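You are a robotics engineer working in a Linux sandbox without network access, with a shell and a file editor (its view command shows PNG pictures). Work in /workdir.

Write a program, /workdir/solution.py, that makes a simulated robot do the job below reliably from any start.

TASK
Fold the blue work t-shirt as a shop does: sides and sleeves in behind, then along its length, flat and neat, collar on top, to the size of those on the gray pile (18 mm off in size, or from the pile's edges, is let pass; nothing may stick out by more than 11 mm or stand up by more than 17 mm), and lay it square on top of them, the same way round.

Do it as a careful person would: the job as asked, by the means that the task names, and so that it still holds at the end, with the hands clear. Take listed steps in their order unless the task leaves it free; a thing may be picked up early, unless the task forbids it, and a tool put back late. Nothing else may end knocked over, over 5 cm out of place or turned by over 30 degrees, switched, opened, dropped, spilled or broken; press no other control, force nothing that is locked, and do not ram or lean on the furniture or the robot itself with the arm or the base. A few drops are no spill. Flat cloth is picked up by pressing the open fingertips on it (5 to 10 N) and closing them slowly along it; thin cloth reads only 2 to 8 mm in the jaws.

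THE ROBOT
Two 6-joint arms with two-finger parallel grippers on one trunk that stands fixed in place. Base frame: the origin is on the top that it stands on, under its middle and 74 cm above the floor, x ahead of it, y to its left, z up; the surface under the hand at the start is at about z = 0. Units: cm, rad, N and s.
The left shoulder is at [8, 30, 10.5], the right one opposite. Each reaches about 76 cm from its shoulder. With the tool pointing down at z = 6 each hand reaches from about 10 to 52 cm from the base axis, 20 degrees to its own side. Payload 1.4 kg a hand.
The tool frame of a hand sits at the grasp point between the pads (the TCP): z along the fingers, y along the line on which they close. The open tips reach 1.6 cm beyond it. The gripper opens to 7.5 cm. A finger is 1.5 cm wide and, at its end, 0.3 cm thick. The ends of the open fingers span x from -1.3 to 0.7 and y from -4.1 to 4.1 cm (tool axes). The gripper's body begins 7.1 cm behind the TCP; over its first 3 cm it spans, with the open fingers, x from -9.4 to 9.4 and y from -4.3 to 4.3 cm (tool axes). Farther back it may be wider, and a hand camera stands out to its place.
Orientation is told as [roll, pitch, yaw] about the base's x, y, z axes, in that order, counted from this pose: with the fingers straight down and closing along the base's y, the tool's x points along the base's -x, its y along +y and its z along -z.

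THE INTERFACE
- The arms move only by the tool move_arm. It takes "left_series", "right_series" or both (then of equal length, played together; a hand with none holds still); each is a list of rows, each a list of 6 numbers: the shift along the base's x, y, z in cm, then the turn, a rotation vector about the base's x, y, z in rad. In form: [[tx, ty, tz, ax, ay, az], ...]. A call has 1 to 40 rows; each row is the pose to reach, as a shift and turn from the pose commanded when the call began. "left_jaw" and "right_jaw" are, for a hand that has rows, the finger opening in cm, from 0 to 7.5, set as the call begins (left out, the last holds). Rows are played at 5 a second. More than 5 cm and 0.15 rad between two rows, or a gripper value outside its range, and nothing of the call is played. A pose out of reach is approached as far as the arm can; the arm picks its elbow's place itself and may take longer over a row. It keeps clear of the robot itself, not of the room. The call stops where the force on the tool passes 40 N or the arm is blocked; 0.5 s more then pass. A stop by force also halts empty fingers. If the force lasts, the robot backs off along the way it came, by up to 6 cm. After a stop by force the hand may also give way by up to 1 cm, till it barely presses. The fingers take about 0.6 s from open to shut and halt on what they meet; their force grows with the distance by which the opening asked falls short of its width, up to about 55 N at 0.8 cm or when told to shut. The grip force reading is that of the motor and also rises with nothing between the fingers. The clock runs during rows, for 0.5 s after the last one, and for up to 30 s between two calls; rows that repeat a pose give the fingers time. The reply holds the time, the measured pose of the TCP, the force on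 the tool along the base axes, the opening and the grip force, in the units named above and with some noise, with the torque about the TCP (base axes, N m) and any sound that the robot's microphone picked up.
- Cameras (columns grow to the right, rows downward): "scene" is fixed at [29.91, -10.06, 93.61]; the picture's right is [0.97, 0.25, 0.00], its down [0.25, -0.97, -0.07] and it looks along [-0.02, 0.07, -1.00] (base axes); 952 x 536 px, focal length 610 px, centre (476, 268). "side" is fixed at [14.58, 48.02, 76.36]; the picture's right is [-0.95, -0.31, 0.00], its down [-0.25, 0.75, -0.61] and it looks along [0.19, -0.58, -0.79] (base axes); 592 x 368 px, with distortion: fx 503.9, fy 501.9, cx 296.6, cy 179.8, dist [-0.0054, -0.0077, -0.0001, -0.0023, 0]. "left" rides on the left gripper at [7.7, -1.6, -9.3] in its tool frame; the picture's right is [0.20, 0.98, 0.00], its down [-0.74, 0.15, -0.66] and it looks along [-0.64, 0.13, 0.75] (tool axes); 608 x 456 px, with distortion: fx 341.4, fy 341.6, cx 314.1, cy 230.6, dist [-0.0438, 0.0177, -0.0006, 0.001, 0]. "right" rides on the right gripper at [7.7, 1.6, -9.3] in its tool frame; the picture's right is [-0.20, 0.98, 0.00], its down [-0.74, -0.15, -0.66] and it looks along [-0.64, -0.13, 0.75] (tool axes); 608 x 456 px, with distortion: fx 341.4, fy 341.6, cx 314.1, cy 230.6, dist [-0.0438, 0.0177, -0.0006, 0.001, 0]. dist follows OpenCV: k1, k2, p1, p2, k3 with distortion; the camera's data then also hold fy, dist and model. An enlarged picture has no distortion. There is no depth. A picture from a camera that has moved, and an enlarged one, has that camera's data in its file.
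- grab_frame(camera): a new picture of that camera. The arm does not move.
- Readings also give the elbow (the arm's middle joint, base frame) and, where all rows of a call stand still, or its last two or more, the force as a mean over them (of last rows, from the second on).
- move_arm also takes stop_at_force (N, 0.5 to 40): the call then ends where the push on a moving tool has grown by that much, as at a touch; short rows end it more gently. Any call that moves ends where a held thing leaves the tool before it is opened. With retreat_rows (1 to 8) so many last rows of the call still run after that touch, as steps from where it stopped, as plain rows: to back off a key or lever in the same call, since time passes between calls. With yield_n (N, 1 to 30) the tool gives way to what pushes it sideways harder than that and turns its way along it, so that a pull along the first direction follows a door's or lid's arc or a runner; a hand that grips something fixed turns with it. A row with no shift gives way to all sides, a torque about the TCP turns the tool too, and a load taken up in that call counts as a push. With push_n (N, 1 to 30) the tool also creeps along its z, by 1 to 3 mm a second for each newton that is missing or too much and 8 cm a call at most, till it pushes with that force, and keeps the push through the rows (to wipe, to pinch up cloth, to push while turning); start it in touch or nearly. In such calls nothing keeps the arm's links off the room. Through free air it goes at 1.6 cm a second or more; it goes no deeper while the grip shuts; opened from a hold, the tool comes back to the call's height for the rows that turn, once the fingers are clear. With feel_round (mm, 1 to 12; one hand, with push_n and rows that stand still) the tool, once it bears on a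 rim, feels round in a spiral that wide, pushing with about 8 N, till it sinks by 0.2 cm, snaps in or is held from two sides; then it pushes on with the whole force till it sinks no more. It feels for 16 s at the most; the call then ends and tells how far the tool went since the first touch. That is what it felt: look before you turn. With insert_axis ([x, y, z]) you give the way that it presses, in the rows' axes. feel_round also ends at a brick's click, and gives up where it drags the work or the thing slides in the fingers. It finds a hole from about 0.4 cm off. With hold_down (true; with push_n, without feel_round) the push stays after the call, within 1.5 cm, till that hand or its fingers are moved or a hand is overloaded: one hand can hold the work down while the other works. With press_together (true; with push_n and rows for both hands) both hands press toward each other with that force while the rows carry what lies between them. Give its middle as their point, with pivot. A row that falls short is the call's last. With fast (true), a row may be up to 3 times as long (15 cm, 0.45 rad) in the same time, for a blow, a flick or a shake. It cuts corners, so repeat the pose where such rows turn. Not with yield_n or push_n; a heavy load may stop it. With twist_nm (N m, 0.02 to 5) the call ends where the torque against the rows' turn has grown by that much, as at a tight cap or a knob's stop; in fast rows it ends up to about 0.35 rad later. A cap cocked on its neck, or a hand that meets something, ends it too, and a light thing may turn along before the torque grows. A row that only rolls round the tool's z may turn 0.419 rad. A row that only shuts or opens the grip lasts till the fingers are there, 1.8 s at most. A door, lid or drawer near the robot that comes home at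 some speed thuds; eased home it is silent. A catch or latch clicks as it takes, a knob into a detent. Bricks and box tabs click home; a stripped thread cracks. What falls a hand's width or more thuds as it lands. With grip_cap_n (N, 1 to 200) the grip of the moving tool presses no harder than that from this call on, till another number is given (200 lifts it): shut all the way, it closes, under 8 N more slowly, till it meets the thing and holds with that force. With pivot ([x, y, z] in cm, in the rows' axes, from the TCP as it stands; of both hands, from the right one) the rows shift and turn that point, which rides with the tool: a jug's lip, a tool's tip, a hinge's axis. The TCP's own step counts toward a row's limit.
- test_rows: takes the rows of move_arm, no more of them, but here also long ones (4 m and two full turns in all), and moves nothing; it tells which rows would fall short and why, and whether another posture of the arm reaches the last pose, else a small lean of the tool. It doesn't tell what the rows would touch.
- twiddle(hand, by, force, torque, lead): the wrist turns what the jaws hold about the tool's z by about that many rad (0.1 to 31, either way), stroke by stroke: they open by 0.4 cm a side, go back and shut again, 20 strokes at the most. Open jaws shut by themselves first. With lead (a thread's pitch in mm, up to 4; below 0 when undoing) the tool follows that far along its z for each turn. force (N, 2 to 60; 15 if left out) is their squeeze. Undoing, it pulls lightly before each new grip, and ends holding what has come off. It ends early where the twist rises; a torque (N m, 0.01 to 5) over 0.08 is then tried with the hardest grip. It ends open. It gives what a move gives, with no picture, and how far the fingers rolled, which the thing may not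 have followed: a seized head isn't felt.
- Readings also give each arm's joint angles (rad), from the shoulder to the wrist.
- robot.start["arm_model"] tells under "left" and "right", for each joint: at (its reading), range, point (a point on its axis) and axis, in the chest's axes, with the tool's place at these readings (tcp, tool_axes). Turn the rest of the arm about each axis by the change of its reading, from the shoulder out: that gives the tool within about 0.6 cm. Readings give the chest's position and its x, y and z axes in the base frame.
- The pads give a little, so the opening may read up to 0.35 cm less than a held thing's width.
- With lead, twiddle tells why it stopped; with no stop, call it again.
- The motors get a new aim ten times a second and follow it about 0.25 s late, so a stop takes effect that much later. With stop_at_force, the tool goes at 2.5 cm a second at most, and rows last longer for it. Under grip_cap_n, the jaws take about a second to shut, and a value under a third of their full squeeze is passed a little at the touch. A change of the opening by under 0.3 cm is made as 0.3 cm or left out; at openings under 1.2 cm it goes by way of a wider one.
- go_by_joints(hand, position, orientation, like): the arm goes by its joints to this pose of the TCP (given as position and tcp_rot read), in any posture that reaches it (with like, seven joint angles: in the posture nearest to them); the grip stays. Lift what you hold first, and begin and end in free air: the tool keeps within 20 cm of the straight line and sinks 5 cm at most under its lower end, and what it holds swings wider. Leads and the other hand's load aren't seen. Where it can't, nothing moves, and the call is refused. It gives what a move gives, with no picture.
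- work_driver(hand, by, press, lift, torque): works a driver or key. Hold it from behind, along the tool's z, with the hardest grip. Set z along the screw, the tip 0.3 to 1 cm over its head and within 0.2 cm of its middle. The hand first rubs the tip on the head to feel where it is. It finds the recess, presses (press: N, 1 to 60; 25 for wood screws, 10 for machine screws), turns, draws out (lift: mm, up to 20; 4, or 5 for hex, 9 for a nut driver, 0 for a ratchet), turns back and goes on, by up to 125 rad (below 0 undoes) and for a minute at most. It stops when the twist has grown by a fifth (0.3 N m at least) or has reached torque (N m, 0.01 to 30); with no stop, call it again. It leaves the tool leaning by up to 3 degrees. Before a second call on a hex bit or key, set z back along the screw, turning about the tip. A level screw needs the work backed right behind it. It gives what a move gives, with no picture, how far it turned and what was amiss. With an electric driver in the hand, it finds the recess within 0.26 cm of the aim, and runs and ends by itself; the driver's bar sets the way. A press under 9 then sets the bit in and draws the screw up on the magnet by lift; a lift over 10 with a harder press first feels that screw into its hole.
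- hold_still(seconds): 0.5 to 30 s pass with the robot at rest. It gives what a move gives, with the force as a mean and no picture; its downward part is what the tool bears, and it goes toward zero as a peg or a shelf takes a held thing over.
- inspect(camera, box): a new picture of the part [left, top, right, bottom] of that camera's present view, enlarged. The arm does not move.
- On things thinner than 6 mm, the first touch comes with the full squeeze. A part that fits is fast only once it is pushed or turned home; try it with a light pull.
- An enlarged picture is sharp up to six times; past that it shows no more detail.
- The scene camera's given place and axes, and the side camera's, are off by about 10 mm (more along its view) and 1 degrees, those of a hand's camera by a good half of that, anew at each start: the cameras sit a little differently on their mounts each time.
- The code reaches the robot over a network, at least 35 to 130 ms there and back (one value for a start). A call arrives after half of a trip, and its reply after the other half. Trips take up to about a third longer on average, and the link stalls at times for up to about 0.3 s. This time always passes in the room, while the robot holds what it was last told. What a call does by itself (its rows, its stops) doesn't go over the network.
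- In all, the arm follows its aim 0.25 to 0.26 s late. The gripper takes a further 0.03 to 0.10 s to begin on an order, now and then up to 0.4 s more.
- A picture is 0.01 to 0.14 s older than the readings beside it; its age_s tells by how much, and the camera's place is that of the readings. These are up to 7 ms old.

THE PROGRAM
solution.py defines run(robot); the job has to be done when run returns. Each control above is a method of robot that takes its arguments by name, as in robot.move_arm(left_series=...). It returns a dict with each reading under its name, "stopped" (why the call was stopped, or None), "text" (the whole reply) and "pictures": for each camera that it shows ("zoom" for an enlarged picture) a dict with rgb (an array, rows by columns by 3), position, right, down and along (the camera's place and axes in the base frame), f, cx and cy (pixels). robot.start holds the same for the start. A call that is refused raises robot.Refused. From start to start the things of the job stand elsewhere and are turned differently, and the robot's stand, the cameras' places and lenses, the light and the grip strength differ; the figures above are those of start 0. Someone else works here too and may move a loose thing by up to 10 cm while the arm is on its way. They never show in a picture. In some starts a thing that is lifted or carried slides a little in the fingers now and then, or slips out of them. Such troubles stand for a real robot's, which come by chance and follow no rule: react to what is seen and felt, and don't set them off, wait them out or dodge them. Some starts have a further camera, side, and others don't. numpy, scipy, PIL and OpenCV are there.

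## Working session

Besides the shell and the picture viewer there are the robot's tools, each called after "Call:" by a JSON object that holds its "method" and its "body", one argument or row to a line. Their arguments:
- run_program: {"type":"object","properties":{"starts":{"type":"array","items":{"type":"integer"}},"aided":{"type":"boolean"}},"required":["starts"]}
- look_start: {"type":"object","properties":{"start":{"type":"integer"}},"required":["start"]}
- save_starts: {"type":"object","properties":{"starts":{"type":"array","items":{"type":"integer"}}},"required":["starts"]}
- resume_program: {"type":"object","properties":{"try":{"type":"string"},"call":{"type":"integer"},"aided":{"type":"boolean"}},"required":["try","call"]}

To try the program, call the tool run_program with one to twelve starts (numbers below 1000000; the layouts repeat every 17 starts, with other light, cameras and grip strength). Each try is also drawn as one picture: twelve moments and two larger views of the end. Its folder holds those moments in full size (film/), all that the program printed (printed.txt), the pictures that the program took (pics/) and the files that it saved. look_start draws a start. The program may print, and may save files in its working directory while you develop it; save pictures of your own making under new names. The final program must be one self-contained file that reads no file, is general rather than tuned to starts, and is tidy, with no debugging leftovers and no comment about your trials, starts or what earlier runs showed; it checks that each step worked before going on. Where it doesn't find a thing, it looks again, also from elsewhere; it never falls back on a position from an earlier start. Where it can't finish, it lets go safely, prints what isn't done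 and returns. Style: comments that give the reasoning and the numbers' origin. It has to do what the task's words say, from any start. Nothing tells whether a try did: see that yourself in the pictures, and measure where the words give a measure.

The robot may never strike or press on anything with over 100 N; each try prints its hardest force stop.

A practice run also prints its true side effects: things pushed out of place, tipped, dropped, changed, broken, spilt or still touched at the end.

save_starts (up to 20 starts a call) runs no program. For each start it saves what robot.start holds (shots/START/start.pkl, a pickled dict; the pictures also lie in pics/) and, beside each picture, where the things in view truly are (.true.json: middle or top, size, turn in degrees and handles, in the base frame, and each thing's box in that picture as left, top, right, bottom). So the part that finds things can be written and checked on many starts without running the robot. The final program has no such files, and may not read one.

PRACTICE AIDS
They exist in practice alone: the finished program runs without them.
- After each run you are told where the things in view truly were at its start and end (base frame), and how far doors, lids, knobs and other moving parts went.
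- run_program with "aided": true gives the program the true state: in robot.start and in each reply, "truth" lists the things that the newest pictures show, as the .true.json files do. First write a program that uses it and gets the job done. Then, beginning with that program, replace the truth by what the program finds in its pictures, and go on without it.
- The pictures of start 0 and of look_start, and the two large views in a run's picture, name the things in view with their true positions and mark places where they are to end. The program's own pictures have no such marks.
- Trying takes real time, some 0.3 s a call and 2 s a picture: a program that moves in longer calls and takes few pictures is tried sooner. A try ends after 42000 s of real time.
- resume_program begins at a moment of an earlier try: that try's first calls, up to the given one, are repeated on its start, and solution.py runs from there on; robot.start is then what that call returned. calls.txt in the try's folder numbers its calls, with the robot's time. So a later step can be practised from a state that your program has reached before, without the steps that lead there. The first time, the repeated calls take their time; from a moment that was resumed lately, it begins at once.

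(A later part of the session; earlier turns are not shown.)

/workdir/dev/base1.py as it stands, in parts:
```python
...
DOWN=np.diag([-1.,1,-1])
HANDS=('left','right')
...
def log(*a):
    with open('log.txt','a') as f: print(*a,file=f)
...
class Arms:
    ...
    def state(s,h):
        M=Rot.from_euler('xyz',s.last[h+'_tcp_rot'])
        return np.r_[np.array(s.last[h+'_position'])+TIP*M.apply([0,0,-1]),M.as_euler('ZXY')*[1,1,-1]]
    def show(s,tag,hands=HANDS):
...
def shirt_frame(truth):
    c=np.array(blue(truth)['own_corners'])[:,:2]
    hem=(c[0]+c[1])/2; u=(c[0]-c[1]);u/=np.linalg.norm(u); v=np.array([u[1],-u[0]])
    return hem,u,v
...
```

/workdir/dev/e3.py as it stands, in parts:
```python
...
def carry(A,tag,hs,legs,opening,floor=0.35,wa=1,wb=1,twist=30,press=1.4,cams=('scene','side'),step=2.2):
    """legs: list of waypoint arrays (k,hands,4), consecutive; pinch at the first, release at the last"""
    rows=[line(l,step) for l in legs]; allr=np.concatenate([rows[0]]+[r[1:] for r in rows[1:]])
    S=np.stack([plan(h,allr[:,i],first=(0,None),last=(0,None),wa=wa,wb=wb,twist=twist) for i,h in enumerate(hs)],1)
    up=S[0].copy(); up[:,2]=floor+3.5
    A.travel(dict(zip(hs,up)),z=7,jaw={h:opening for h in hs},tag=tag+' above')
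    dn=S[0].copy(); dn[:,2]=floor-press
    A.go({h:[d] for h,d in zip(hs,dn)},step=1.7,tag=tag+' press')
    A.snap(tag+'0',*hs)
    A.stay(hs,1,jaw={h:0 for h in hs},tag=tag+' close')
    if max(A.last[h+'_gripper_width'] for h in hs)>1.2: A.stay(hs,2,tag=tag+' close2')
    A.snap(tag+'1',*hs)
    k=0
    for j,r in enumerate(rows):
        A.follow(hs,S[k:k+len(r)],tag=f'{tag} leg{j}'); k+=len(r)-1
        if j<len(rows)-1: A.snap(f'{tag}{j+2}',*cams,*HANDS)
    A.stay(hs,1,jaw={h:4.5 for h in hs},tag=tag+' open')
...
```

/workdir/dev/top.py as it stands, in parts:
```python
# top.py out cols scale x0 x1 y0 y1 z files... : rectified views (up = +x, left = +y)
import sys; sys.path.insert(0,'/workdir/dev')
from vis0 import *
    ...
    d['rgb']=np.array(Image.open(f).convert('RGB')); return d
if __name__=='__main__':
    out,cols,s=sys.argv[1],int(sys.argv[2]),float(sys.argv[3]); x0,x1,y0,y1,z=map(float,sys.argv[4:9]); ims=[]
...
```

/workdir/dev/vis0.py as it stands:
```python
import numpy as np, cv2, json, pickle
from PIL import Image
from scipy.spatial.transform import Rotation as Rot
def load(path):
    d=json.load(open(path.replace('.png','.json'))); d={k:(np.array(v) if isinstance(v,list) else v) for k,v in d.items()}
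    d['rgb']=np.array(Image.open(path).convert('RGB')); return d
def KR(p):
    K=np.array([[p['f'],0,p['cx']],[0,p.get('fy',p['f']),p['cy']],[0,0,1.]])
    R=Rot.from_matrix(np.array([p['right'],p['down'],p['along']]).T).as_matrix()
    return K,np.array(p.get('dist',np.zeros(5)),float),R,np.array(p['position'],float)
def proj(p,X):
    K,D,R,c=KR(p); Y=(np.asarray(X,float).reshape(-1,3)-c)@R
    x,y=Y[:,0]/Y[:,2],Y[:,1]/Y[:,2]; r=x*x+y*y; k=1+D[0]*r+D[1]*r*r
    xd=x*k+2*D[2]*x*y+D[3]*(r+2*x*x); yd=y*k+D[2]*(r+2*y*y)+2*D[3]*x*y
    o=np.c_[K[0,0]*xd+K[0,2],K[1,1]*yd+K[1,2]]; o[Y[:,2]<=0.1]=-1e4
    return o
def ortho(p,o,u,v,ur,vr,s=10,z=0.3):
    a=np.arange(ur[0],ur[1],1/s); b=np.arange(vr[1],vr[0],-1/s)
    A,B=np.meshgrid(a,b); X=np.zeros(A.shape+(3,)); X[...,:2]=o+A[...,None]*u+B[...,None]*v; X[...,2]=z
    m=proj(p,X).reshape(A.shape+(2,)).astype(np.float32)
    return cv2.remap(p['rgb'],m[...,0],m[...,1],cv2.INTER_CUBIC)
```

View /workdir/pics/b.png

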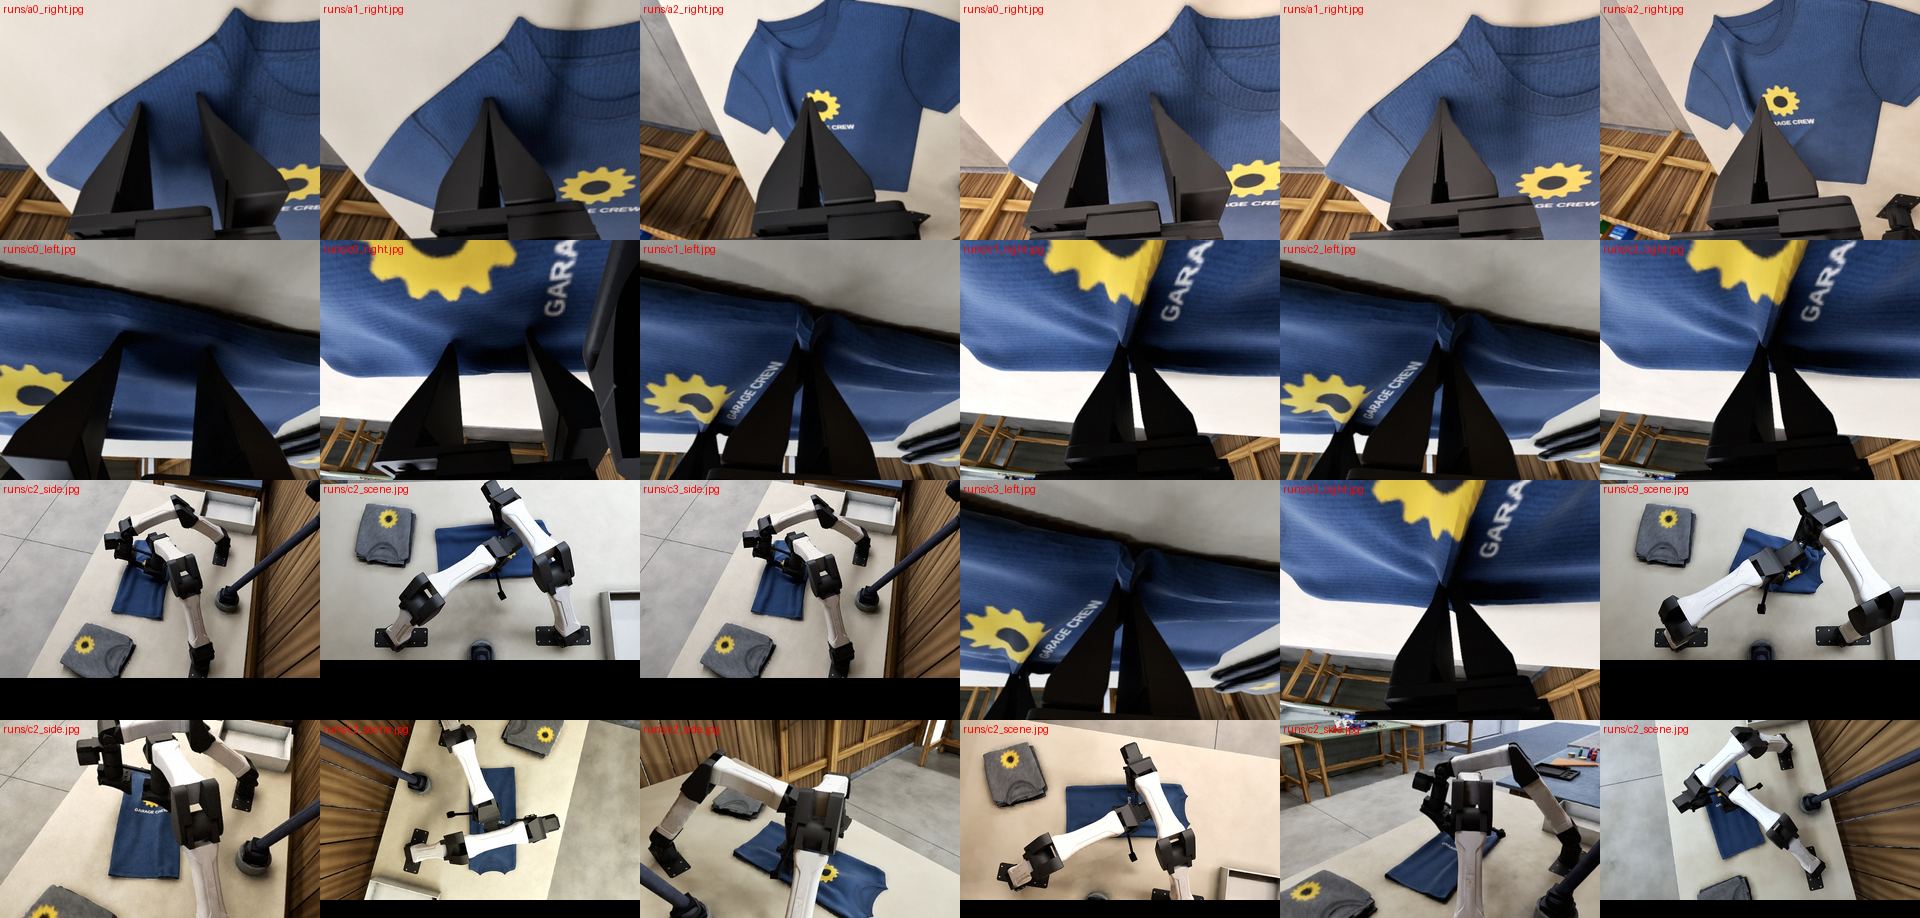

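```bash
cd /workdir; cat > dev/pnp.py <<'E'
import sys; sys.path.insert(0,'/workdir/dev')
from vis0 import *; from base1 import *
from scipy.optimize import least_squares
from scipy.ndimage import map_coordinates
HALF=np.array([[18.23,0],[18.23,29.5],[22.1,27.9],[28.15,37.6],[27.45,38.6],[17.2,44.7],[12.1,46.7],[6.85,48.65],[5.8,49.8],[4.3,48.75],[2.2,48.3],[0,48.15]])
POLY=np.vstack([HALF,(HALF[:-1]*[-1,1])[::-1]])
def dense(P,st=.25):
    out=[]
    for a,b in zip(P,np.roll(P,-1,0)):
        n=int(np.linalg.norm(b-a)/st)+1; out+=list(a+(b-a)*np.arange(n)[:,None]/n)
    return np.array(out)
def edges(rgb):
    f=cv2.GaussianBlur(rgb.astype(np.float32),(0,0),1.0); b=(f[...,2]-f[...,0])/(f.sum(2)+30); g=f[...,0]
    m=cv2.morphologyEx((b>0.1).astype(np.uint8),cv2.MORPH_OPEN,np.ones((3,3))); out=[]
    for c in cv2.findContours(m,cv2.RETR_EXTERNAL,cv2.CHAIN_APPROX_NONE)[0]:
        if len(c)<60: continue
        c=c[:,0].astype(float); t=np.roll(c,-4,0)-np.roll(c,4,0); n=np.c_[-t[:,1],t[:,0]]; n/=np.linalg.norm(n,axis=1)[:,None]+1e-9
        c,n=c[::3],n[::3]; k=np.arange(-5,8.1,.5); S=c[:,None]+n[:,None]*k[:,None]
        pr=map_coordinates(g,[S[...,1],S[...,0]],order=1,cval=-1); ok=(pr.min(1)>=0)&(pr[:,-1]>1.8*pr[:,0]+15)
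        i=np.diff(pr,axis=1).argmax(1); out+=list((c+n*(k[i]+.25)[:,None])[ok])
    return np.array(out)
from scipy.spatial import cKDTree
def moved(p,x,piv):
    q=dict(p); r=Rot.from_rotvec(x[3:]); q['position']=piv+r.apply(p['position']-piv)+x[:3]
    for k in('right','down','along'): q[k]=r.apply(p[k])
    return q
def edge_res(q,M,E):
    m=proj(q,M); d,i=cKDTree(m).query(E); t=m[(i+1)%len(m)]-m[i-1]; t/=np.linalg.norm(t,axis=1)[:,None]+1e-9; r=E-m[i]
    return r[:,0]*t[:,1]-r[:,1]*t[:,0]
def tips(p,h,o):
    R=Rot.from_euler('xyz',o[h+'_tcp_rot']).as_matrix()@DOWN; w=o[h+'_gripper_width']
    T=np.array(o[h+'_position'])+np.array([[0,s*(w/2+.15),1.6] for s in(-1,1)])@R.T; e=proj(p,T)
    f=cv2.GaussianBlur(p['rgb'].astype(np.float32),(0,0),1.0); b=(f[...,2]-f[...,0])/(f.sum(2)+30)
    m=((f.max(2)<75)&(b<0.07)).astype(np.uint8); m=cv2.morphologyEx(m,cv2.MORPH_OPEN,np.ones((5,5)))
    n,L=cv2.connectedComponents(m); m=np.isin(L,[l for l in np.unique(L[-40:]) if l]); out=[]
    for x,y in e:
        yy,xx=np.nonzero(m); k=(abs(xx-x)<55); yy,xx=yy[k],xx[k]; k=yy<yy.min()+3; out.append([xx[k].mean(),yy.min()])
    return np.array(out),e
if __name__=='__main__':
  for s in [1,2,6,9,14,15]:
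    L=pickle.load(open(f'/workdir/runs/003_start{s}/log.pkl','rb')); hem,u,v=shirt_frame(L[0][1]['truth']); D=dense(POLY); M=np.c_[hem+D[:,:1]*u+D[:,1:]*v,np.full(len(D),.3)]
    for h in HANDS:
        for tag,o,pics in L:
            if h not in pics: continue
            p=pics[h]; E=edges(p['rgb'])
            if len(E)<60: continue
            R=Rot.from_euler('xyz',o[h+'_tcp_rot']).as_matrix()@DOWN; piv=np.array(o[h+'_position'])+1.6*R[:,2]
            x=np.zeros(6); sg=np.array([1,1,1,.06,.06,.06])
            for fs in(20,5,1.5): r=least_squares(lambda x:np.r_[edge_res(moved(p,x,piv),M,E),x/sg*3],x,loss='cauchy',f_scale=fs,x_scale=sg); x=r.x
            t,e=tips(p,h,o)
            print(s,h[0],tag[:4],len(E),'res',np.median(abs(r.fun)).round(1),'base',x[:3],np.degrees(x[3:]).round(1),'tool',R.T@x[:3],np.degrees(R.T@x[3:]).round(1),'tip',(t-e).ravel().round())
E
python3 dev/pnp.py
```

```text
1 l star 80 res 0.2 base [-0.04  0.76 -0.11] [ 0.3 -3.9  0.1] tool [0.04 0.76 0.11] [-0.3 -3.9 -0.1] tip [ -27.   -4.    0. -215.]
1 l far 133 res 0.2 base [ 0.41 -0.55  0.04] [-0.2 -4.6  0.9] tool [-0.65  0.21 -0.04] [-4.3 -1.7 -0.9] tip [-24.  -4. -12.  -2.]
1 l near 153 res 0.3 base [ 0.22 -1.21 -0.55] [-2.3 -3.   0.1] tool [-1.22 -0.18  0.55] [-2.1 -3.1 -0. ] tip [-25.  -3. -13.  -1.]
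1 r star 186 res 2.9 base [10.53 -6.23 -3.01] [37.6 56.8  9. ] tool [-10.6   -6.24   2.71] [-37.3  56.9  -9.7] tip [13.  7.  1. 15.]
1 r view 267 res 4.4 base [18.66  5.06 17.48] [-19.1  53.1   3.3] tool [-11.8  -15.42 -17.39] [-42.   37.6  -3.1] tip [13. 10.  1. 12.]
1 r far 311 res 2.9 base [5.58 0.14 3.68] [-6.3 19.   9.7] tool [ 1.61 -5.35 -3.66] [-20.   -0.   -9.7] tip [11. 10.  6. 11.]
1 r near 329 res 0.6 base [ 0.38 -1.05  0.92] [-1.7 -1.   1.2] tool [ 1.09 -0.21 -0.93] [ 0.7  1.8 -1.2] tip [14. 11.  9. 11.]
2 l star 112 res 0.2 base [ 0.01  0.06 -0.02] [2.2 1.3 0.5] tool [-0.01  0.06  0.02] [-2.2  1.3 -0.5] tip [  50. -101.  -12. -167.]
2 l far 224 res 0.2 base [ 0.17  0.01 -0.02] [2.6 0.5 0.3] tool [-0.02  0.17  0.02] [ 0.1  2.6 -0.3] tip [ -7. -14.   5. -12.]
2 l near 257 res 0.3 base [ 0.79  0.23 -0.78] [ 2.2 -0.4  0.1] tool [0.11 0.82 0.78] [-0.7  2.1 -0.1] tip [ -8. -16.   5. -13.]
2 r star 253 res 5.3 base [10.07 -4.84 -6.7 ] [40.5 54.7  5.1] tool [-10.23  -4.84   6.45] [-40.2  54.8  -5.8] tip [-18.  -8.  14. -10.]
2 r view 244 res 4.3 base [17.16  3.67 13.04] [-7.5 50.5  4.4] tool [-12.3  -12.59 -12.97] [-38.7  33.2  -4.3] tip [-18.  -7.  15. -14.]
2 r far 291 res 2.7 base [2.71 0.75 2.7 ] [ 0.8 13.5  5. ] tool [-0.35 -2.78 -2.71] [-13.2  -2.7  -5. ] tip [-12. -10.   6. -13.]
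2 r near 314 res 0.8 base [ 0.22  1.34 -0.47] [-3.2 -4.8  1.1] tool [-1.35 -0.19  0.47] [ 4.9  3.1 -1.1] tip [-11. -12.   8. -16.]
6 l far 275 res 0.3 base [ 0.41  0.87 -0.49] [2.9 2.8 0.9] tool [0.92 0.43 0.35] [ 2.1  3.4 -0.8] tip [ -1. -18.   6. -15.]
6 l near 281 res 0.2 base [ 0.95  0.74 -0.45] [3.1 0.8 0.9] tool [0.62 1.03 0.46] [ 0.3  3.2 -0.9] tip [ -2. -22.   5. -18.]
6 r star 175 res 0.3 base [ 0.47 -0.45  0.23] [ 1.9 -0.4 -1.7] tool [-0.47 -0.45 -0.24] [-2.  -0.4  1.7] tip [  5. -18.  11. -22.]
6 r view 245 res 3.8 base [18.25  1.72 14.39] [-5.2 53.7  0.7] tool [-11.24 -14.48 -14.39] [-42.5  33.2  -0.7] tip [  8. -20.  13. -24.]
6 r far 155 res 2.5 base [ 7.79  4.61 -1.07] [-7.9 16.3  3.7] tool [-8.02 -4.06  1.51] [-9.7 15.  -4.8] tip [  7. -19.  12. -21.]
6 r near 196 res 3.5 base [ 1.69  1.2  -3.63] [ -0.6 -28.1  -9.5] tool [-2.04 -0.45  3.62] [ 21.2 -18.4   9.6] tip [ 10. -20.  13. -22.]
9 l star 106 res 0.3 base [ 0.08 -0.14  0.1 ] [-2.5 -0.6  0.8] tool [-0.08 -0.14 -0.1 ] [ 2.5 -0.6 -0.8] tip [  -2.  -11.    3. -217.]
9 l far 153 res 0.2 base [-0.46  0.08  0.45] [-1.   0.1  1. ] tool [ 0.22 -0.41 -0.45] [ 0.4 -0.9 -1. ] tip [-5. -8. -1. -7.]
9 l near 246 res 0.3 base [-0.4  -0.04 -0.36] [-0.9  0.6  0.9] tool [ 0.08 -0.39  0.36] [ 0.8 -0.6 -0.9] tip [ -5. -10.  -0.  -6.]
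9 r star 217 res 11.3 base [15.71 -6.92  0.45] [32.  71.4 -7.8] tool [-15.68  -6.95  -0.84] [-32.3  71.3   7.4] tip [-13. -18. -28. -16.]
9 r view 255 res 0.7 base [-0.62  0.25  0.66] [ 3.2  0.5 -1.5] tool [ 0.01  0.66 -0.66] [-1.7 -2.8  1.5] tip [-15. -17. -28. -19.]
9 r far 325 res 5.9 base [8.15 7.15 2.7 ] [-26.9  31.4  12. ] tool [-4.47 -9.9  -2.65] [-37.9  16.5 -12.1] tip [-17. -17. -23. -18.]
9 r near 384 res 0.7 base [-0.8   0.05  1.22] [ 1.7  0.7 -0.4] tool [-0.16  0.79 -1.21] [-0.5 -1.8  0.4] tip [-16. -17. -23. -19.]
14 l star 98 res 0.2 base [ 0.25 -0.29  0.21] [-0.4 -0.3 -1.3] tool [-0.25 -0.29 -0.22] [ 0.4 -0.3  1.3] tip [   3.  -19.   47. -216.]
14 l far 142 res 0.2 base [-0.22 -0.47  0.2 ] [ 0.1  0.1 -1.1] tool [-0.37 -0.36 -0.2 ] [0.  0.1 1.1] tip [  1. -15.   9. -11.]
14 l near 206 res 0.4 base [-0.08 -0.65 -0.58] [ 0.1 -0.3 -1.6] tool [-0.59 -0.28  0.59] [-0.3 -0.   1.6] tip [  2. -17.  10. -13.]
14 r star 166 res 0.8 base [ 2.67 -0.84 -0.49] [ 6.7 11.5 -3.3] tool [-2.68 -0.84  0.42] [-6.8 11.5  3.2] tip [-25.  -6.   7.  -9.]
14 r view 248 res 4.5 base [14.02  4.74 13.68] [-15.   49.    2.4] tool [ -9.65 -11.28 -13.63] [-39.9  32.2  -2.3] tip [-23.  -7.  11. -13.]
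14 r far 319 res 2.8 base [2.17 0.67 1.11] [-0.5 17.9  3.1] tool [ 0.03 -2.27 -1.1 ] [-17.2  -5.1  -3.1] tip [-19. -10.   1. -13.]
14 r near 360 res 3.2 base [ 1.9   2.7  -3.65] [16.1 -1.3 -1.8] tool [-2.37 -2.34  3.62] [  3.9 -15.7   1.7] tip [-19. -10.   0. -14.]
15 l star 118 res 0.2 base [ 0.15 -0.16  0.24] [0.5 1.7 1.2] tool [-0.14 -0.16 -0.24] [-0.5  1.7 -1.2] tip [   5.  -10.   29. -174.]
15 l far 237 res 0.2 base [0.04 0.74 0.11] [2.  1.2 1.7] tool [ 0.72  0.14 -0.11] [ 0.9  2.1 -1.7] tip [ 4. -9.  5. -8.]
15 l near 284 res 0.3 base [0.15 1.01 0.2 ] [ 2.4 -0.5  1.9] tool [ 0.98  0.28 -0.2 ] [-0.8  2.3 -1.9] tip [ 2. -8.  3. -7.]
15 r star 278 res 8.8 base [ 9.29 -4.16 -6.43] [45.6 54.9  7.3] tool [-9.46 -4.15  6.18] [-45.3  54.9  -8.4] tip [-26.  -9.  -9.  -8.]
15 r view 255 res 4.0 base [17.45  3.37 12.74] [-3.7 53.4  5.9] tool [-12.29 -12.89 -12.69] [-42.9  32.1  -6. ] tip [-27.  -8.  -8. -12.]
15 r far 337 res 4.7 base [6.69 4.2  1.95] [-9.8 25.5 13.3] tool [-3.3  -7.17 -1.96] [-26.6   6.5 -13.4] tip [-25.  -9. -13. -11.]
15 r near 310 res 0.6 base [-0.35  1.13 -0.29] [-1.  -2.7  3.4] tool [-1.12  0.4   0.28] [ 2.8  0.9 -3.4] tip [-24.  -8. -13. -11.]
```

```bash
cd /workdir; ls; ls dev; cat dev/base1.py
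```

```text
dev
pics
runs
shots
solution.py
start0
base0.py
base1.py
e1.py
e2.py
e3.py
fake.py
kin.py
mk.py
mont.py
pnp.py
top.py
vis0.py
import time, json, pickle
import numpy as np, cv2
from scipy.spatial.transform import Rotation as Rot
DOWN=np.diag([-1.,1,-1])
HANDS=('left','right')
BASE={'left':np.array([6.,30.]),'right':np.array([6.,-30.])}
TIP=1.7
rad=np.radians
np.set_printoptions(suppress=True,precision=2,linewidth=200)
def log(*a):
    with open('log.txt','a') as f: print(*a,file=f)
def P(xy,z): return np.array([xy[0],xy[1],z],float)
def unit(a): return np.array([np.cos(a),np.sin(a)])
def heading(d): return np.arctan2(d[1],d[0])
def wrap(a): return (a+np.pi)%(2*np.pi)-np.pi
def tool(s):
    """state x,y,z (finger tips), yaw, a (lean along closing), b (lean along ridge) -> tcp, R"""
    s=np.asarray(s,float); f=s.reshape(-1,6)
    R=Rot.from_euler('ZXY',f[:,3:]*[1,1,-1]).as_matrix()@DOWN
    return (f[:,:3]-TIP*R[:,:,2]).reshape(s.shape[:-1]+(3,)),R.reshape(s.shape[:-1]+(3,3))
def margin(h,s):
    p,R=tool(s)
    W=p-R@np.array([4.4,0,16.5])
    dx,dy=W[...,0]-BASE[h][0],W[...,1]-BASE[h][1]; r=np.hypot(dx,dy); c,n=dx/r,dy/r
    def loc(v): return c*v[...,0]+n*v[...,1],c*v[...,1]-n*v[...,0],v[...,2]
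    zx,zy,zz=loc(R[...,2]); side=np.arcsin(np.clip(zy,-1,1)); pit=np.arctan2(zx,-zz)
    roll=np.arctan2(loc(R[...,0])[1],loc(R[...,1])[1])
    u=r-2-7.4*np.sin(pit); v=W[...,2]-10.5+7.4*np.cos(pit)
    D=np.hypot(u,v); a,b=26.4,25.22; Dc=np.minimum(D,a+b-1e-6)
    q1=np.arctan2(u,v)-np.arccos(np.clip((a*a+Dc*Dc-b*b)/(2*a*Dc),-1,1))
    q2=np.pi-np.arccos(np.clip((a*a+b*b-Dc*Dc)/(2*a*b),-1,1))+0.2403
    q3=np.pi-pit-q1-q2
    ex=6+c*(2+a*np.sin(q1)+np.minimum(0,-6*np.cos(q1+q2)))
    return np.min([(a+b-D)/10,q1+1.53,3.05-q2,1.535-abs(q3),1.53-abs(side),2.055-abs(roll),(ex+5.5)/20,(r-8)/20],axis=0)
GA,GB=rad(np.arange(-60,61,5.)),rad(np.arange(-40,41,5.))
def plan(h,path,first=None,last=None,wa=1.,wb=1.,twist=30.,a0=0.):
    """path rows x,y,z,yaw -> rows with leans"""
    path=np.asarray(path,float); n=len(path)
    S=np.zeros((n,len(GA),len(GB),6)); S[...,:4]=path[:,None,None,:]; S[...,4]=GA[:,None]; S[...,5]=GB
    short=np.maximum(0.05-margin(h,S),0)
    cost=wa*(S[...,4]-np.reshape(a0,(-1,1,1)))**2+wb*S[...,5]**2+300*short+3*(short>0)
    for i,e in ((0,first),(-1,last)):
        if e is not None:
            for k in (0,1):
                if e[k] is not None: cost[i]+=(3000 if i==0 else 30)*(S[i,...,4+k]-e[k])**2
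    moves=[(i,j) for i in(-1,0,1) for j in(-1,0,1)]
    acc=cost[0]; back=[]
    for t in range(1,n):
        pad=np.pad(acc,1,constant_values=1e9)
        o=np.array([pad[1+i:1+i+len(GA),1+j:1+j+len(GB)]+0.01*abs(i)+0.01*twist*abs(j) for i,j in moves])
        back.append(o.argmin(0)); acc=o.min(0)+cost[t]
    i,j=np.unravel_index(acc.argmin(),acc.shape); L=[(GA[i],GB[j])]
    for bk in back[::-1]:
        di,dj=moves[bk[i,j]]; i+=di; j+=dj; L.append((GA[i],GB[j]))
    L=np.array(L[::-1])
    if n>2: L[1:-1]=(L[:-2]+2*L[1:-1]+L[2:])/4
    return np.c_[path,L]
def line(way,step=2.5,turn=0.085,ease=True):
    """way: (k, hands, 4) waypoints -> rows, evenly paced, eased at both ends"""
    way=np.asarray(way,float)
    d=np.diff(way,axis=0); seg=np.maximum(np.linalg.norm(d[...,:3],axis=-1)/step,np.linalg.norm(d[...,3:],axis=-1)/turn).max(1)+1e-6
    s=np.r_[0,np.cumsum(seg)]
    n=int(np.ceil(s[-1]))+(2 if ease else 0); w=np.ones(n)
    if ease and n>=4: w[[0,-1]]=1/3; w[[1,-2]]=2/3
    t=np.r_[0,np.cumsum(w)]/w.sum()*s[-1]
    f=way.reshape(len(way),-1)
    return np.stack([np.interp(t,s,c) for c in f.T],1).reshape((n+1,)+way.shape[1:])
class Arms:
    def __init__(s,robot):
        s.r=robot; s.last=robot.start
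        s.cmd={h:s.state(h) for h in HANDS}
        s.t0=time.time(); s.n=0; s.truth=robot.start.get('truth')
    def state(s,h):
        M=Rot.from_euler('xyz',s.last[h+'_tcp_rot'])
        return np.r_[np.array(s.last[h+'_position'])+TIP*M.apply([0,0,-1]),M.as_euler('ZXY')*[1,1,-1]]
    def show(s,tag,hands=HANDS):
        o=s.last
        log(f"[{s.n}] {tag} t={o['t']:.1f} real={time.time()-s.t0:.0f} stopped={o['stopped']}")
        for h in hands:
            x=s.state(h); e=x-s.cmd[h]
            log('    ',h,x[:3],np.degrees(x[3:]).round(),'err',e[:3],np.degrees(wrap(e[3:])).round(1),'F',o[h+'_ft_force'],'w',o[h+'_gripper_width'],'g',o[h+'_grasp_force'])
        extra=[l for l in o['text'].split('\n') if not l.startswith(('left','right','t:','chest'))]
        if extra: log('     TEXT',extra)
    def play(s,paths,jaw={},tag='',**kw):
        n=max(len(v) for v in paths.values())
        paths={h:np.array(list(v)+[v[-1]]*(n-len(v))) for h,v in paths.items()}
        for h,v in paths.items():
            m=margin(h,v)
            if m.min()<0: log('   !! reach',tag,h,m.min().round(3),m.argmin(),len(m))
        for i in range(0,n,40):
            a=dict(kw)
            for h,v in paths.items():
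                p0,R0=tool(s.cmd[h]); p,R=tool(v[i:i+40])
                a[h+'_series']=np.c_[p-p0,Rot.from_matrix(R@R0.T).as_rotvec()].round(5).tolist()
                if h in jaw and i==0: a[h+'_jaw']=jaw[h]
            s.last=s.r.move_arm(**a); s.n+=1
            for h,v in paths.items(): s.cmd[h]=v[i:i+40][-1].copy()
            s.show(tag,list(paths))
            for h in paths:
                x=s.state(h)
                if s.last['stopped'] or np.linalg.norm((x-s.cmd[h])[:2])>2: log('   !! resync',h); x[3]=s.cmd[h][3]+wrap(x[3]-s.cmd[h][3]); s.cmd[h]=x
        return s.last
    def go(s,way,step=4.4,turn=0.135,**kw):
        hs=list(way); k=max(len(v) for v in way.values())
        W=np.array([[s.cmd[h] for h in hs]]+[[way[h][min(i,len(way[h])-1)] for h in hs] for i in range(k)])
        rows=line(W,step,turn,ease=False)[1:]
        return s.play({h:rows[:,i] for i,h in enumerate(hs)},**kw)
    def travel(s,goal,z=8,**kw):
        """up, over, down with leans planned"""
        hs=list(goal); W=[]
        for h in hs:
            a,b=s.cmd[h].copy(),np.array(goal[h],float); a2,b2=a.copy(),b.copy(); a2[2]=max(a[2],z); b2[2]=max(b[2],z); W.append([a,a2,b2,b])
        rows=line(np.swapaxes(W,0,1),4.2,0.08,ease=False); out={}
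        for i,h in enumerate(hs):
            r=plan(h,rows[:,i,:4],first=rows[0,i,4:],last=rows[-1,i,4:],wa=.05,wb=.05,twist=1)
            out[h]=np.vstack([s.cmd[h],r[1:-1],rows[-1,i]])
        rows=np.stack([out[h] for h in hs],1)
        s.follow(hs,rows,**kw)
    def follow(s,hs,rows,**kw):
        rows=np.array(rows); rows[0]=[s.cmd[h] for h in hs]; out=[]
        for a,b in zip(rows[:-1],rows[1:]): out+=list(line([a,b],4.7,.14,False)[1:])
        out=np.array(out)
        return s.play({h:out[:,i] for i,h in enumerate(hs)},**kw)
    def stay(s,hands,n,**kw):
        return s.play({h:[s.cmd[h]]*n for h in hands},**kw)
    def snap(s,tag,*cams):
        out={}
        for c in cams:
            try: o=s.r.grab_frame(camera=c)
            except s.r.Refused as e: continue
            s.n+=1; out[c]=o['pictures'][c]
            if o.get('truth') and any('blue' in t['name'] for t in o['truth']): s.truth=o['truth']
            if out[c] is not None: cv2.imwrite(f'{tag}_{c}.jpg',out[c]['rgb'][...,::-1],[1,95]); json.dump({k:np.asarray(v).tolist() for k,v in out[c].items() if k!='rgb'},open(f'{tag}_{c}.json','w'))
        if s.truth: log('  TRUTH',tag,s.n,json.dumps([{k:v for k,v in t.items() if k not in('box','name')} for t in s.truth if 'blue' in t['name']][0]))
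        return out
def blue(truth): return [t for t in truth if 'blue' in t['name']][0]
def shirt_frame(truth):
    c=np.array(blue(truth)['own_corners'])[:,:2]
    hem=(c[0]+c[1])/2; u=(c[0]-c[1]);u/=np.linalg.norm(u); v=np.array([u[1],-u[0]])
    return hem,u,v
def pile_frame(truth):
    t=max([t for t in truth if 'gray' in t['name']],key=lambda t:t['centre'][2])
    a=rad(t['yaw']-90); return np.array(t['centre'][:2]),np.array([np.cos(a),np.sin(a)]),a
```

```bash
cd /workdir; cat dev/e3.py; cat dev/mk.py; cat dev/fake.py; cat dev/top.py; cat dev/mont.py
```

```text
PARK={'left':[22,52,11,rad(0),0,0],'right':[26,-52,11,rad(0),0,0]}
def carry(A,tag,hs,legs,opening,floor=0.35,wa=1,wb=1,twist=30,press=1.4,cams=('scene','side'),step=2.2):
    """legs: list of waypoint arrays (k,hands,4), consecutive; pinch at the first, release at the last"""
    rows=[line(l,step) for l in legs]; allr=np.concatenate([rows[0]]+[r[1:] for r in rows[1:]])
    S=np.stack([plan(h,allr[:,i],first=(0,None),last=(0,None),wa=wa,wb=wb,twist=twist) for i,h in enumerate(hs)],1)
    up=S[0].copy(); up[:,2]=floor+3.5
    A.travel(dict(zip(hs,up)),z=7,jaw={h:opening for h in hs},tag=tag+' above')
    dn=S[0].copy(); dn[:,2]=floor-press
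    A.go({h:[d] for h,d in zip(hs,dn)},step=1.7,tag=tag+' press')
    A.snap(tag+'0',*hs)
    A.stay(hs,1,jaw={h:0 for h in hs},tag=tag+' close')
    if max(A.last[h+'_gripper_width'] for h in hs)>1.2: A.stay(hs,2,tag=tag+' close2')
    A.snap(tag+'1',*hs)
    k=0
    for j,r in enumerate(rows):
        A.follow(hs,S[k:k+len(r)],tag=f'{tag} leg{j}'); k+=len(r)-1
        if j<len(rows)-1: A.snap(f'{tag}{j+2}',*cams,*HANDS)
    A.stay(hs,1,jaw={h:4.5 for h in hs},tag=tag+' open')
def park(A,tag,hs=HANDS,**pose):
    g={}
    for h in hs:
        x=np.array(pose.get(h,PARK[h]),float)
        if h not in pose: x[3]=np.clip(A.cmd[h][3],*((-0.8,2) if h=='left' else (-2,0.8)))
        g[h]=x
    A.travel(g,z=10,tag=tag+' park'); A.snap(tag+'9','scene','side')
def side_fold(A,tag,hem,u,v,sg,V):
    yaw=heading(u); g=[hem+sg*u*V['half']+v*2.0,hem+sg*u*V['half']+v*44.8]
    yw=[yaw-np.pi/2,yaw+np.pi/2]
    def wp(l,r):
        d=np.array(r)-l; lose=42.8-np.sqrt(42.8**2-d@d)
        return [np.r_[g[0]-sg*u*l[0]+v*lose,l[1],yw[0]],np.r_[g[1]-sg*u*r[0],r[1],yw[1]]]
    R=np.array([(0,.4),(1.5,6),(5,12),(10,16.5),(14,17.8),(9,12),(3,5),(-1.5,1.2)])
    L=R.copy() if V['high'] else np.array([(0,.4),(1,3.5),(3,7),(6,9.5),(8,10),(5,6.5),(1.5,3),(-1.5,1.2)])
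    W=np.array([wp(l,r) for l,r in zip(L,R)])
    for i,h in enumerate(HANDS):
        if margin(h,plan(h,line(W)[:,i],first=(0,None))).min()<0:
            W2=W.copy(); W2[:,i,3]+=np.pi*(1 if h=='left' else -1)
            if margin(h,plan(h,line(W2)[:,i],first=(0,None))).min()>0: W=W2
    carry(A,tag,HANDS,[W[:5],W[4:]],V['open'])
def run(robot):
    A=Arms(robot); key=round(float(robot.start['pictures']['scene']['position'][0]),1)
    V=dict(half=10.75,high=False,open=4.0,mode='two',arc=False,open2=4.5,inset=1.0,open3=7.0,turn=True); V.update(VAR.get(key,{})); log(V)
    hem,u,v=shirt_frame(A.truth); pc,pd,pa=pile_frame(A.truth)
    side_fold(A,'a',hem,u,v,1,V)
    A.snap('a9','scene')
    c=np.array(blue(A.truth)['own_corners'])[:,:2]
    a=heading(c[2]-c[1])+np.arctan2(27.5-18.23,38.65); v=unit(a); u=np.array([-v[1],v[0]]); hem=c[1]+18.23*u
    side_fold(A,'b',hem,u,v,-1,V)
    park(A,'b',left=[25,35,10,rad(-30),0,0],right=[35,-42,10,rad(60),0,0])
    t=blue(A.truth); c=np.array(t['own_corners'])[:,:2]; hem=(c[0]+c[1])/2; a=heading(np.array(t['neck'][:2])-hem); v=unit(a); u=np.array([-v[1],v[0]])
    mid=hem+24.2*v; yaw=heading(u)
    rise=[(0,.5),(1,6),(4,13),(9,20),(15,24.5)] if V['arc'] else [(0,.5),(0,12),(0,24.5)]
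    far=pc+pd*12.2
    def lay(end,d,yw,z0): return [np.r_[end-d*k,z0+z,yw] for k,z in [(27,21),(19,15),(8,6),(2,2.5)]]
    if V['mode']=='two':
        def both(w): return [np.r_[w[:2]-8.3*unit(w[3]),w[2:]],np.r_[w[:2]+8.3*unit(w[3]),w[2:]]]
        up=[np.r_[mid+v*k,z,yaw] for k,z in rise]
        if V['turn']: hd=rad(32); end=np.array([48.,0.])
        else: hd=a+np.pi; end=mid-v*12
        dn=[np.r_[end-unit(hd)*k,z,hd-np.pi/2] for k,z in [(26,25),(19,16),(8,6),(2,2.)]]
        carry(A,'c',HANDS,[[both(w) for w in up[:-1]],[both(w) for w in up[-2:]+dn[:1]],[both(w) for w in dn]],V['open2'],floor=.5)
        park(A,'c',left=[25,35,10,rad(20),0,0],right=[35,-35,10,rad(0),0,0])
        t=blue(A.truth); C=np.array(t['corners'])[:,:2]; C=C[np.argsort(C@unit(hd))[2:]]; e=C.mean(0); hd=heading(e-np.array(t['neck'][:2]))
        g=e-unit(hd)*V['inset']; off=np.pi/2 if V['turn'] else -np.pi/2
        up=[np.r_[g-unit(hd)*k,z,hd+off] for k,z in [(0,1),(1,6),(4,13),(9,20),(14,24)]]
        if margin('left',plan('left',line(np.array(up)[:,None])[:,0],first=(0,None))).min()<0:
            off=-np.pi/2; up=[np.r_[w[:3],hd+off] for w in up]
        dn=lay(far,pd,pa+off,4.1)
        A.travel({'right':[42,-12,12,rad(85),0,rad(25)]},tag='watch')
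        carry(A,'d',('left',),[np.array(up)[:,None],np.array([up[-1],dn[0]])[:,None],np.array(dn[:3])[:,None],np.array(dn[2:])[:,None]],V['open3'],floor=.6,wa=.3,wb=1,twist=200,press=1.6)
    else:
        up=[np.r_[mid+v*k,z,yaw] for k,z in rise]
        dn=lay(far,pd,pa-np.pi/2,4.1)
        A.travel({'right':[40,-42,12,rad(75),0,rad(15)]},tag='watch')
        carry(A,'d',('left',),[np.array(up[:-1])[:,None],np.array(up[-2:])[:,None],np.array([up[-1],dn[0]])[:,None],np.array(dn)[:,None]],V['open2'],floor=.4,wa=.3,wb=.3,twist=200)
    park(A,'d',('left',))
    A.travel({'left':np.r_[pc-pd*14,12,pa,0,0]},z=12,jaw={'left':7.5},tag='view'); A.snap('e0','left','right')
import sys,pickle,json,os
def mk(files,var):
    V={}
    for s,d in var.items():
        k=round(float(json.load(open(f'/workdir/shots/{s}/pics/000_scene.json'))['position'][0]),1); assert k not in V; V[k]=d
    open('/workdir/solution.py','w').write(''.join(open('/workdir/dev/'+f).read() for f in files)+f'VAR={V!r}\n')
    print(list(var))
# dry run of solution.py against a perfect arm with a made-up cloth state: catches crashes, long rows and reach trouble
import sys,pickle,json,os,copy,numpy as np,importlib.util
from scipy.spatial.transform import Rotation as Rot
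class Fake:
    class Refused(Exception): pass
    def __init__(s,n):
        s.start=pickle.load(open(f'/workdir/shots/{n}/start.pkl','rb')); s.start['truth']=json.load(open(f'/workdir/shots/{n}/pics/000_scene.true.json'))['things']; s.o=copy.deepcopy(s.start); s.rel=0
    def move_arm(s,**a):
        o=s.o; n=0
        for h in ('left','right'):
            if h+'_series' in a:
                r=np.vstack([np.zeros(6),a[h+'_series']]); n=len(r)-1; assert n<=40
                k=3 if a.get('fast') else 1
                assert np.linalg.norm(np.diff(r[:,:3],axis=0),axis=1).max()<5*k
                Q=Rot.from_rotvec(r[:,3:]); assert (Q[1:]*Q[:-1].inv()).magnitude().max()<.15*k
                o[h+'_position']=list(np.array(o[h+'_position'])+r[-1,:3]); o[h+'_tcp_rot']=list((Q[-1]*Rot.from_euler('xyz',o[h+'_tcp_rot'])).as_euler('xyz'))
                if h+'_jaw' in a: o[h+'_gripper_width']=max(a[h+'_jaw'],.35)
        if a.get('left_jaw')==4.5 and n==1:
            s.rel+=1
            if s.rel==3 and 'right_jaw' in a:
                l,r=np.array(o['left_position']),np.array(o['right_position']); d=np.cross(r-l,[0,0,1]); d*=24/np.linalg.norm(d)
                o['truth'][0]['corners']=np.array([l,r,l+d,r+d]).tolist(); o['truth'][0]['neck']=((l+r)/2+d).tolist()
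        o['t']+=n*.2+.6; return dict(o)
    def grab_frame(s,camera): s.o['t']+=.13; return dict(s.o,pictures={camera:None})
for n in sys.argv[1:]:
    os.makedirs(f'/tmp/f{n}',exist_ok=True); os.chdir(f'/tmp/f{n}'); open('log.txt','w')
    sp=importlib.util.spec_from_file_location('sol','/workdir/solution.py'); m=importlib.util.module_from_spec(sp); sp.loader.exec_module(m)
    import time; t=time.process_time(); f=Fake(n); m.run(f); print(n,'t',round(f.o['t']),'cpu',round(time.process_time()-t,1),[l.strip() for l in open('log.txt') if '!!' in l])
# top.py out cols scale x0 x1 y0 y1 z files... : rectified views (up = +x, left = +y)
import sys; sys.path.insert(0,'/workdir/dev')
from vis0 import *
def load2(f):
    d=json.load(open(f[:-4]+'.json')); d={k:(np.array(v) if isinstance(v,list) else v) for k,v in d.items()}
    d['rgb']=np.array(Image.open(f).convert('RGB')); return d
if __name__=='__main__':
    out,cols,s=sys.argv[1],int(sys.argv[2]),float(sys.argv[3]); x0,x1,y0,y1,z=map(float,sys.argv[4:9]); ims=[]
    for f in sys.argv[9:]:
        im=ortho(load2(f),np.zeros(2),np.array([0,-1.]),np.array([1.,0]),(-y1,-y0),(x0,x1),s=s,z=z)
        cv2.putText(im,'/'.join(f.split('/')[-2:])[4:-10],(3,14),0,.5,(255,0,0),1); ims.append(im)
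    while len(ims)%cols: ims.append(0*ims[0])
    Image.fromarray(np.vstack([np.hstack(ims[i:i+cols]) for i in range(0,len(ims),cols)])).save(out)
import sys,glob
from PIL import Image, ImageDraw
# usage: mont.py out cols width files...
out,cols,w=sys.argv[1],int(sys.argv[2]),int(sys.argv[3]); fs=sys.argv[4:]
ims=[Image.open(f).convert('RGB') for f in fs]
ims=[i.resize((w,int(i.height*w/i.width)),Image.LANCZOS) for i in ims]
rows=[ims[i:i+cols] for i in range(0,len(ims),cols)]
M=Image.new('RGB',(w*cols,sum(max(i.height for i in r) for r in rows)));y=0;k=0
for r in rows:
    for j,i in enumerate(r):
        ImageDraw.Draw(i).text((3,3),'/'.join(fs[k].split('/')[-3::2]),fill=(255,0,0));k+=1
        M.paste(i,(j*w,y))
    y+=max(i.height for i in r)
M.save(out)
```

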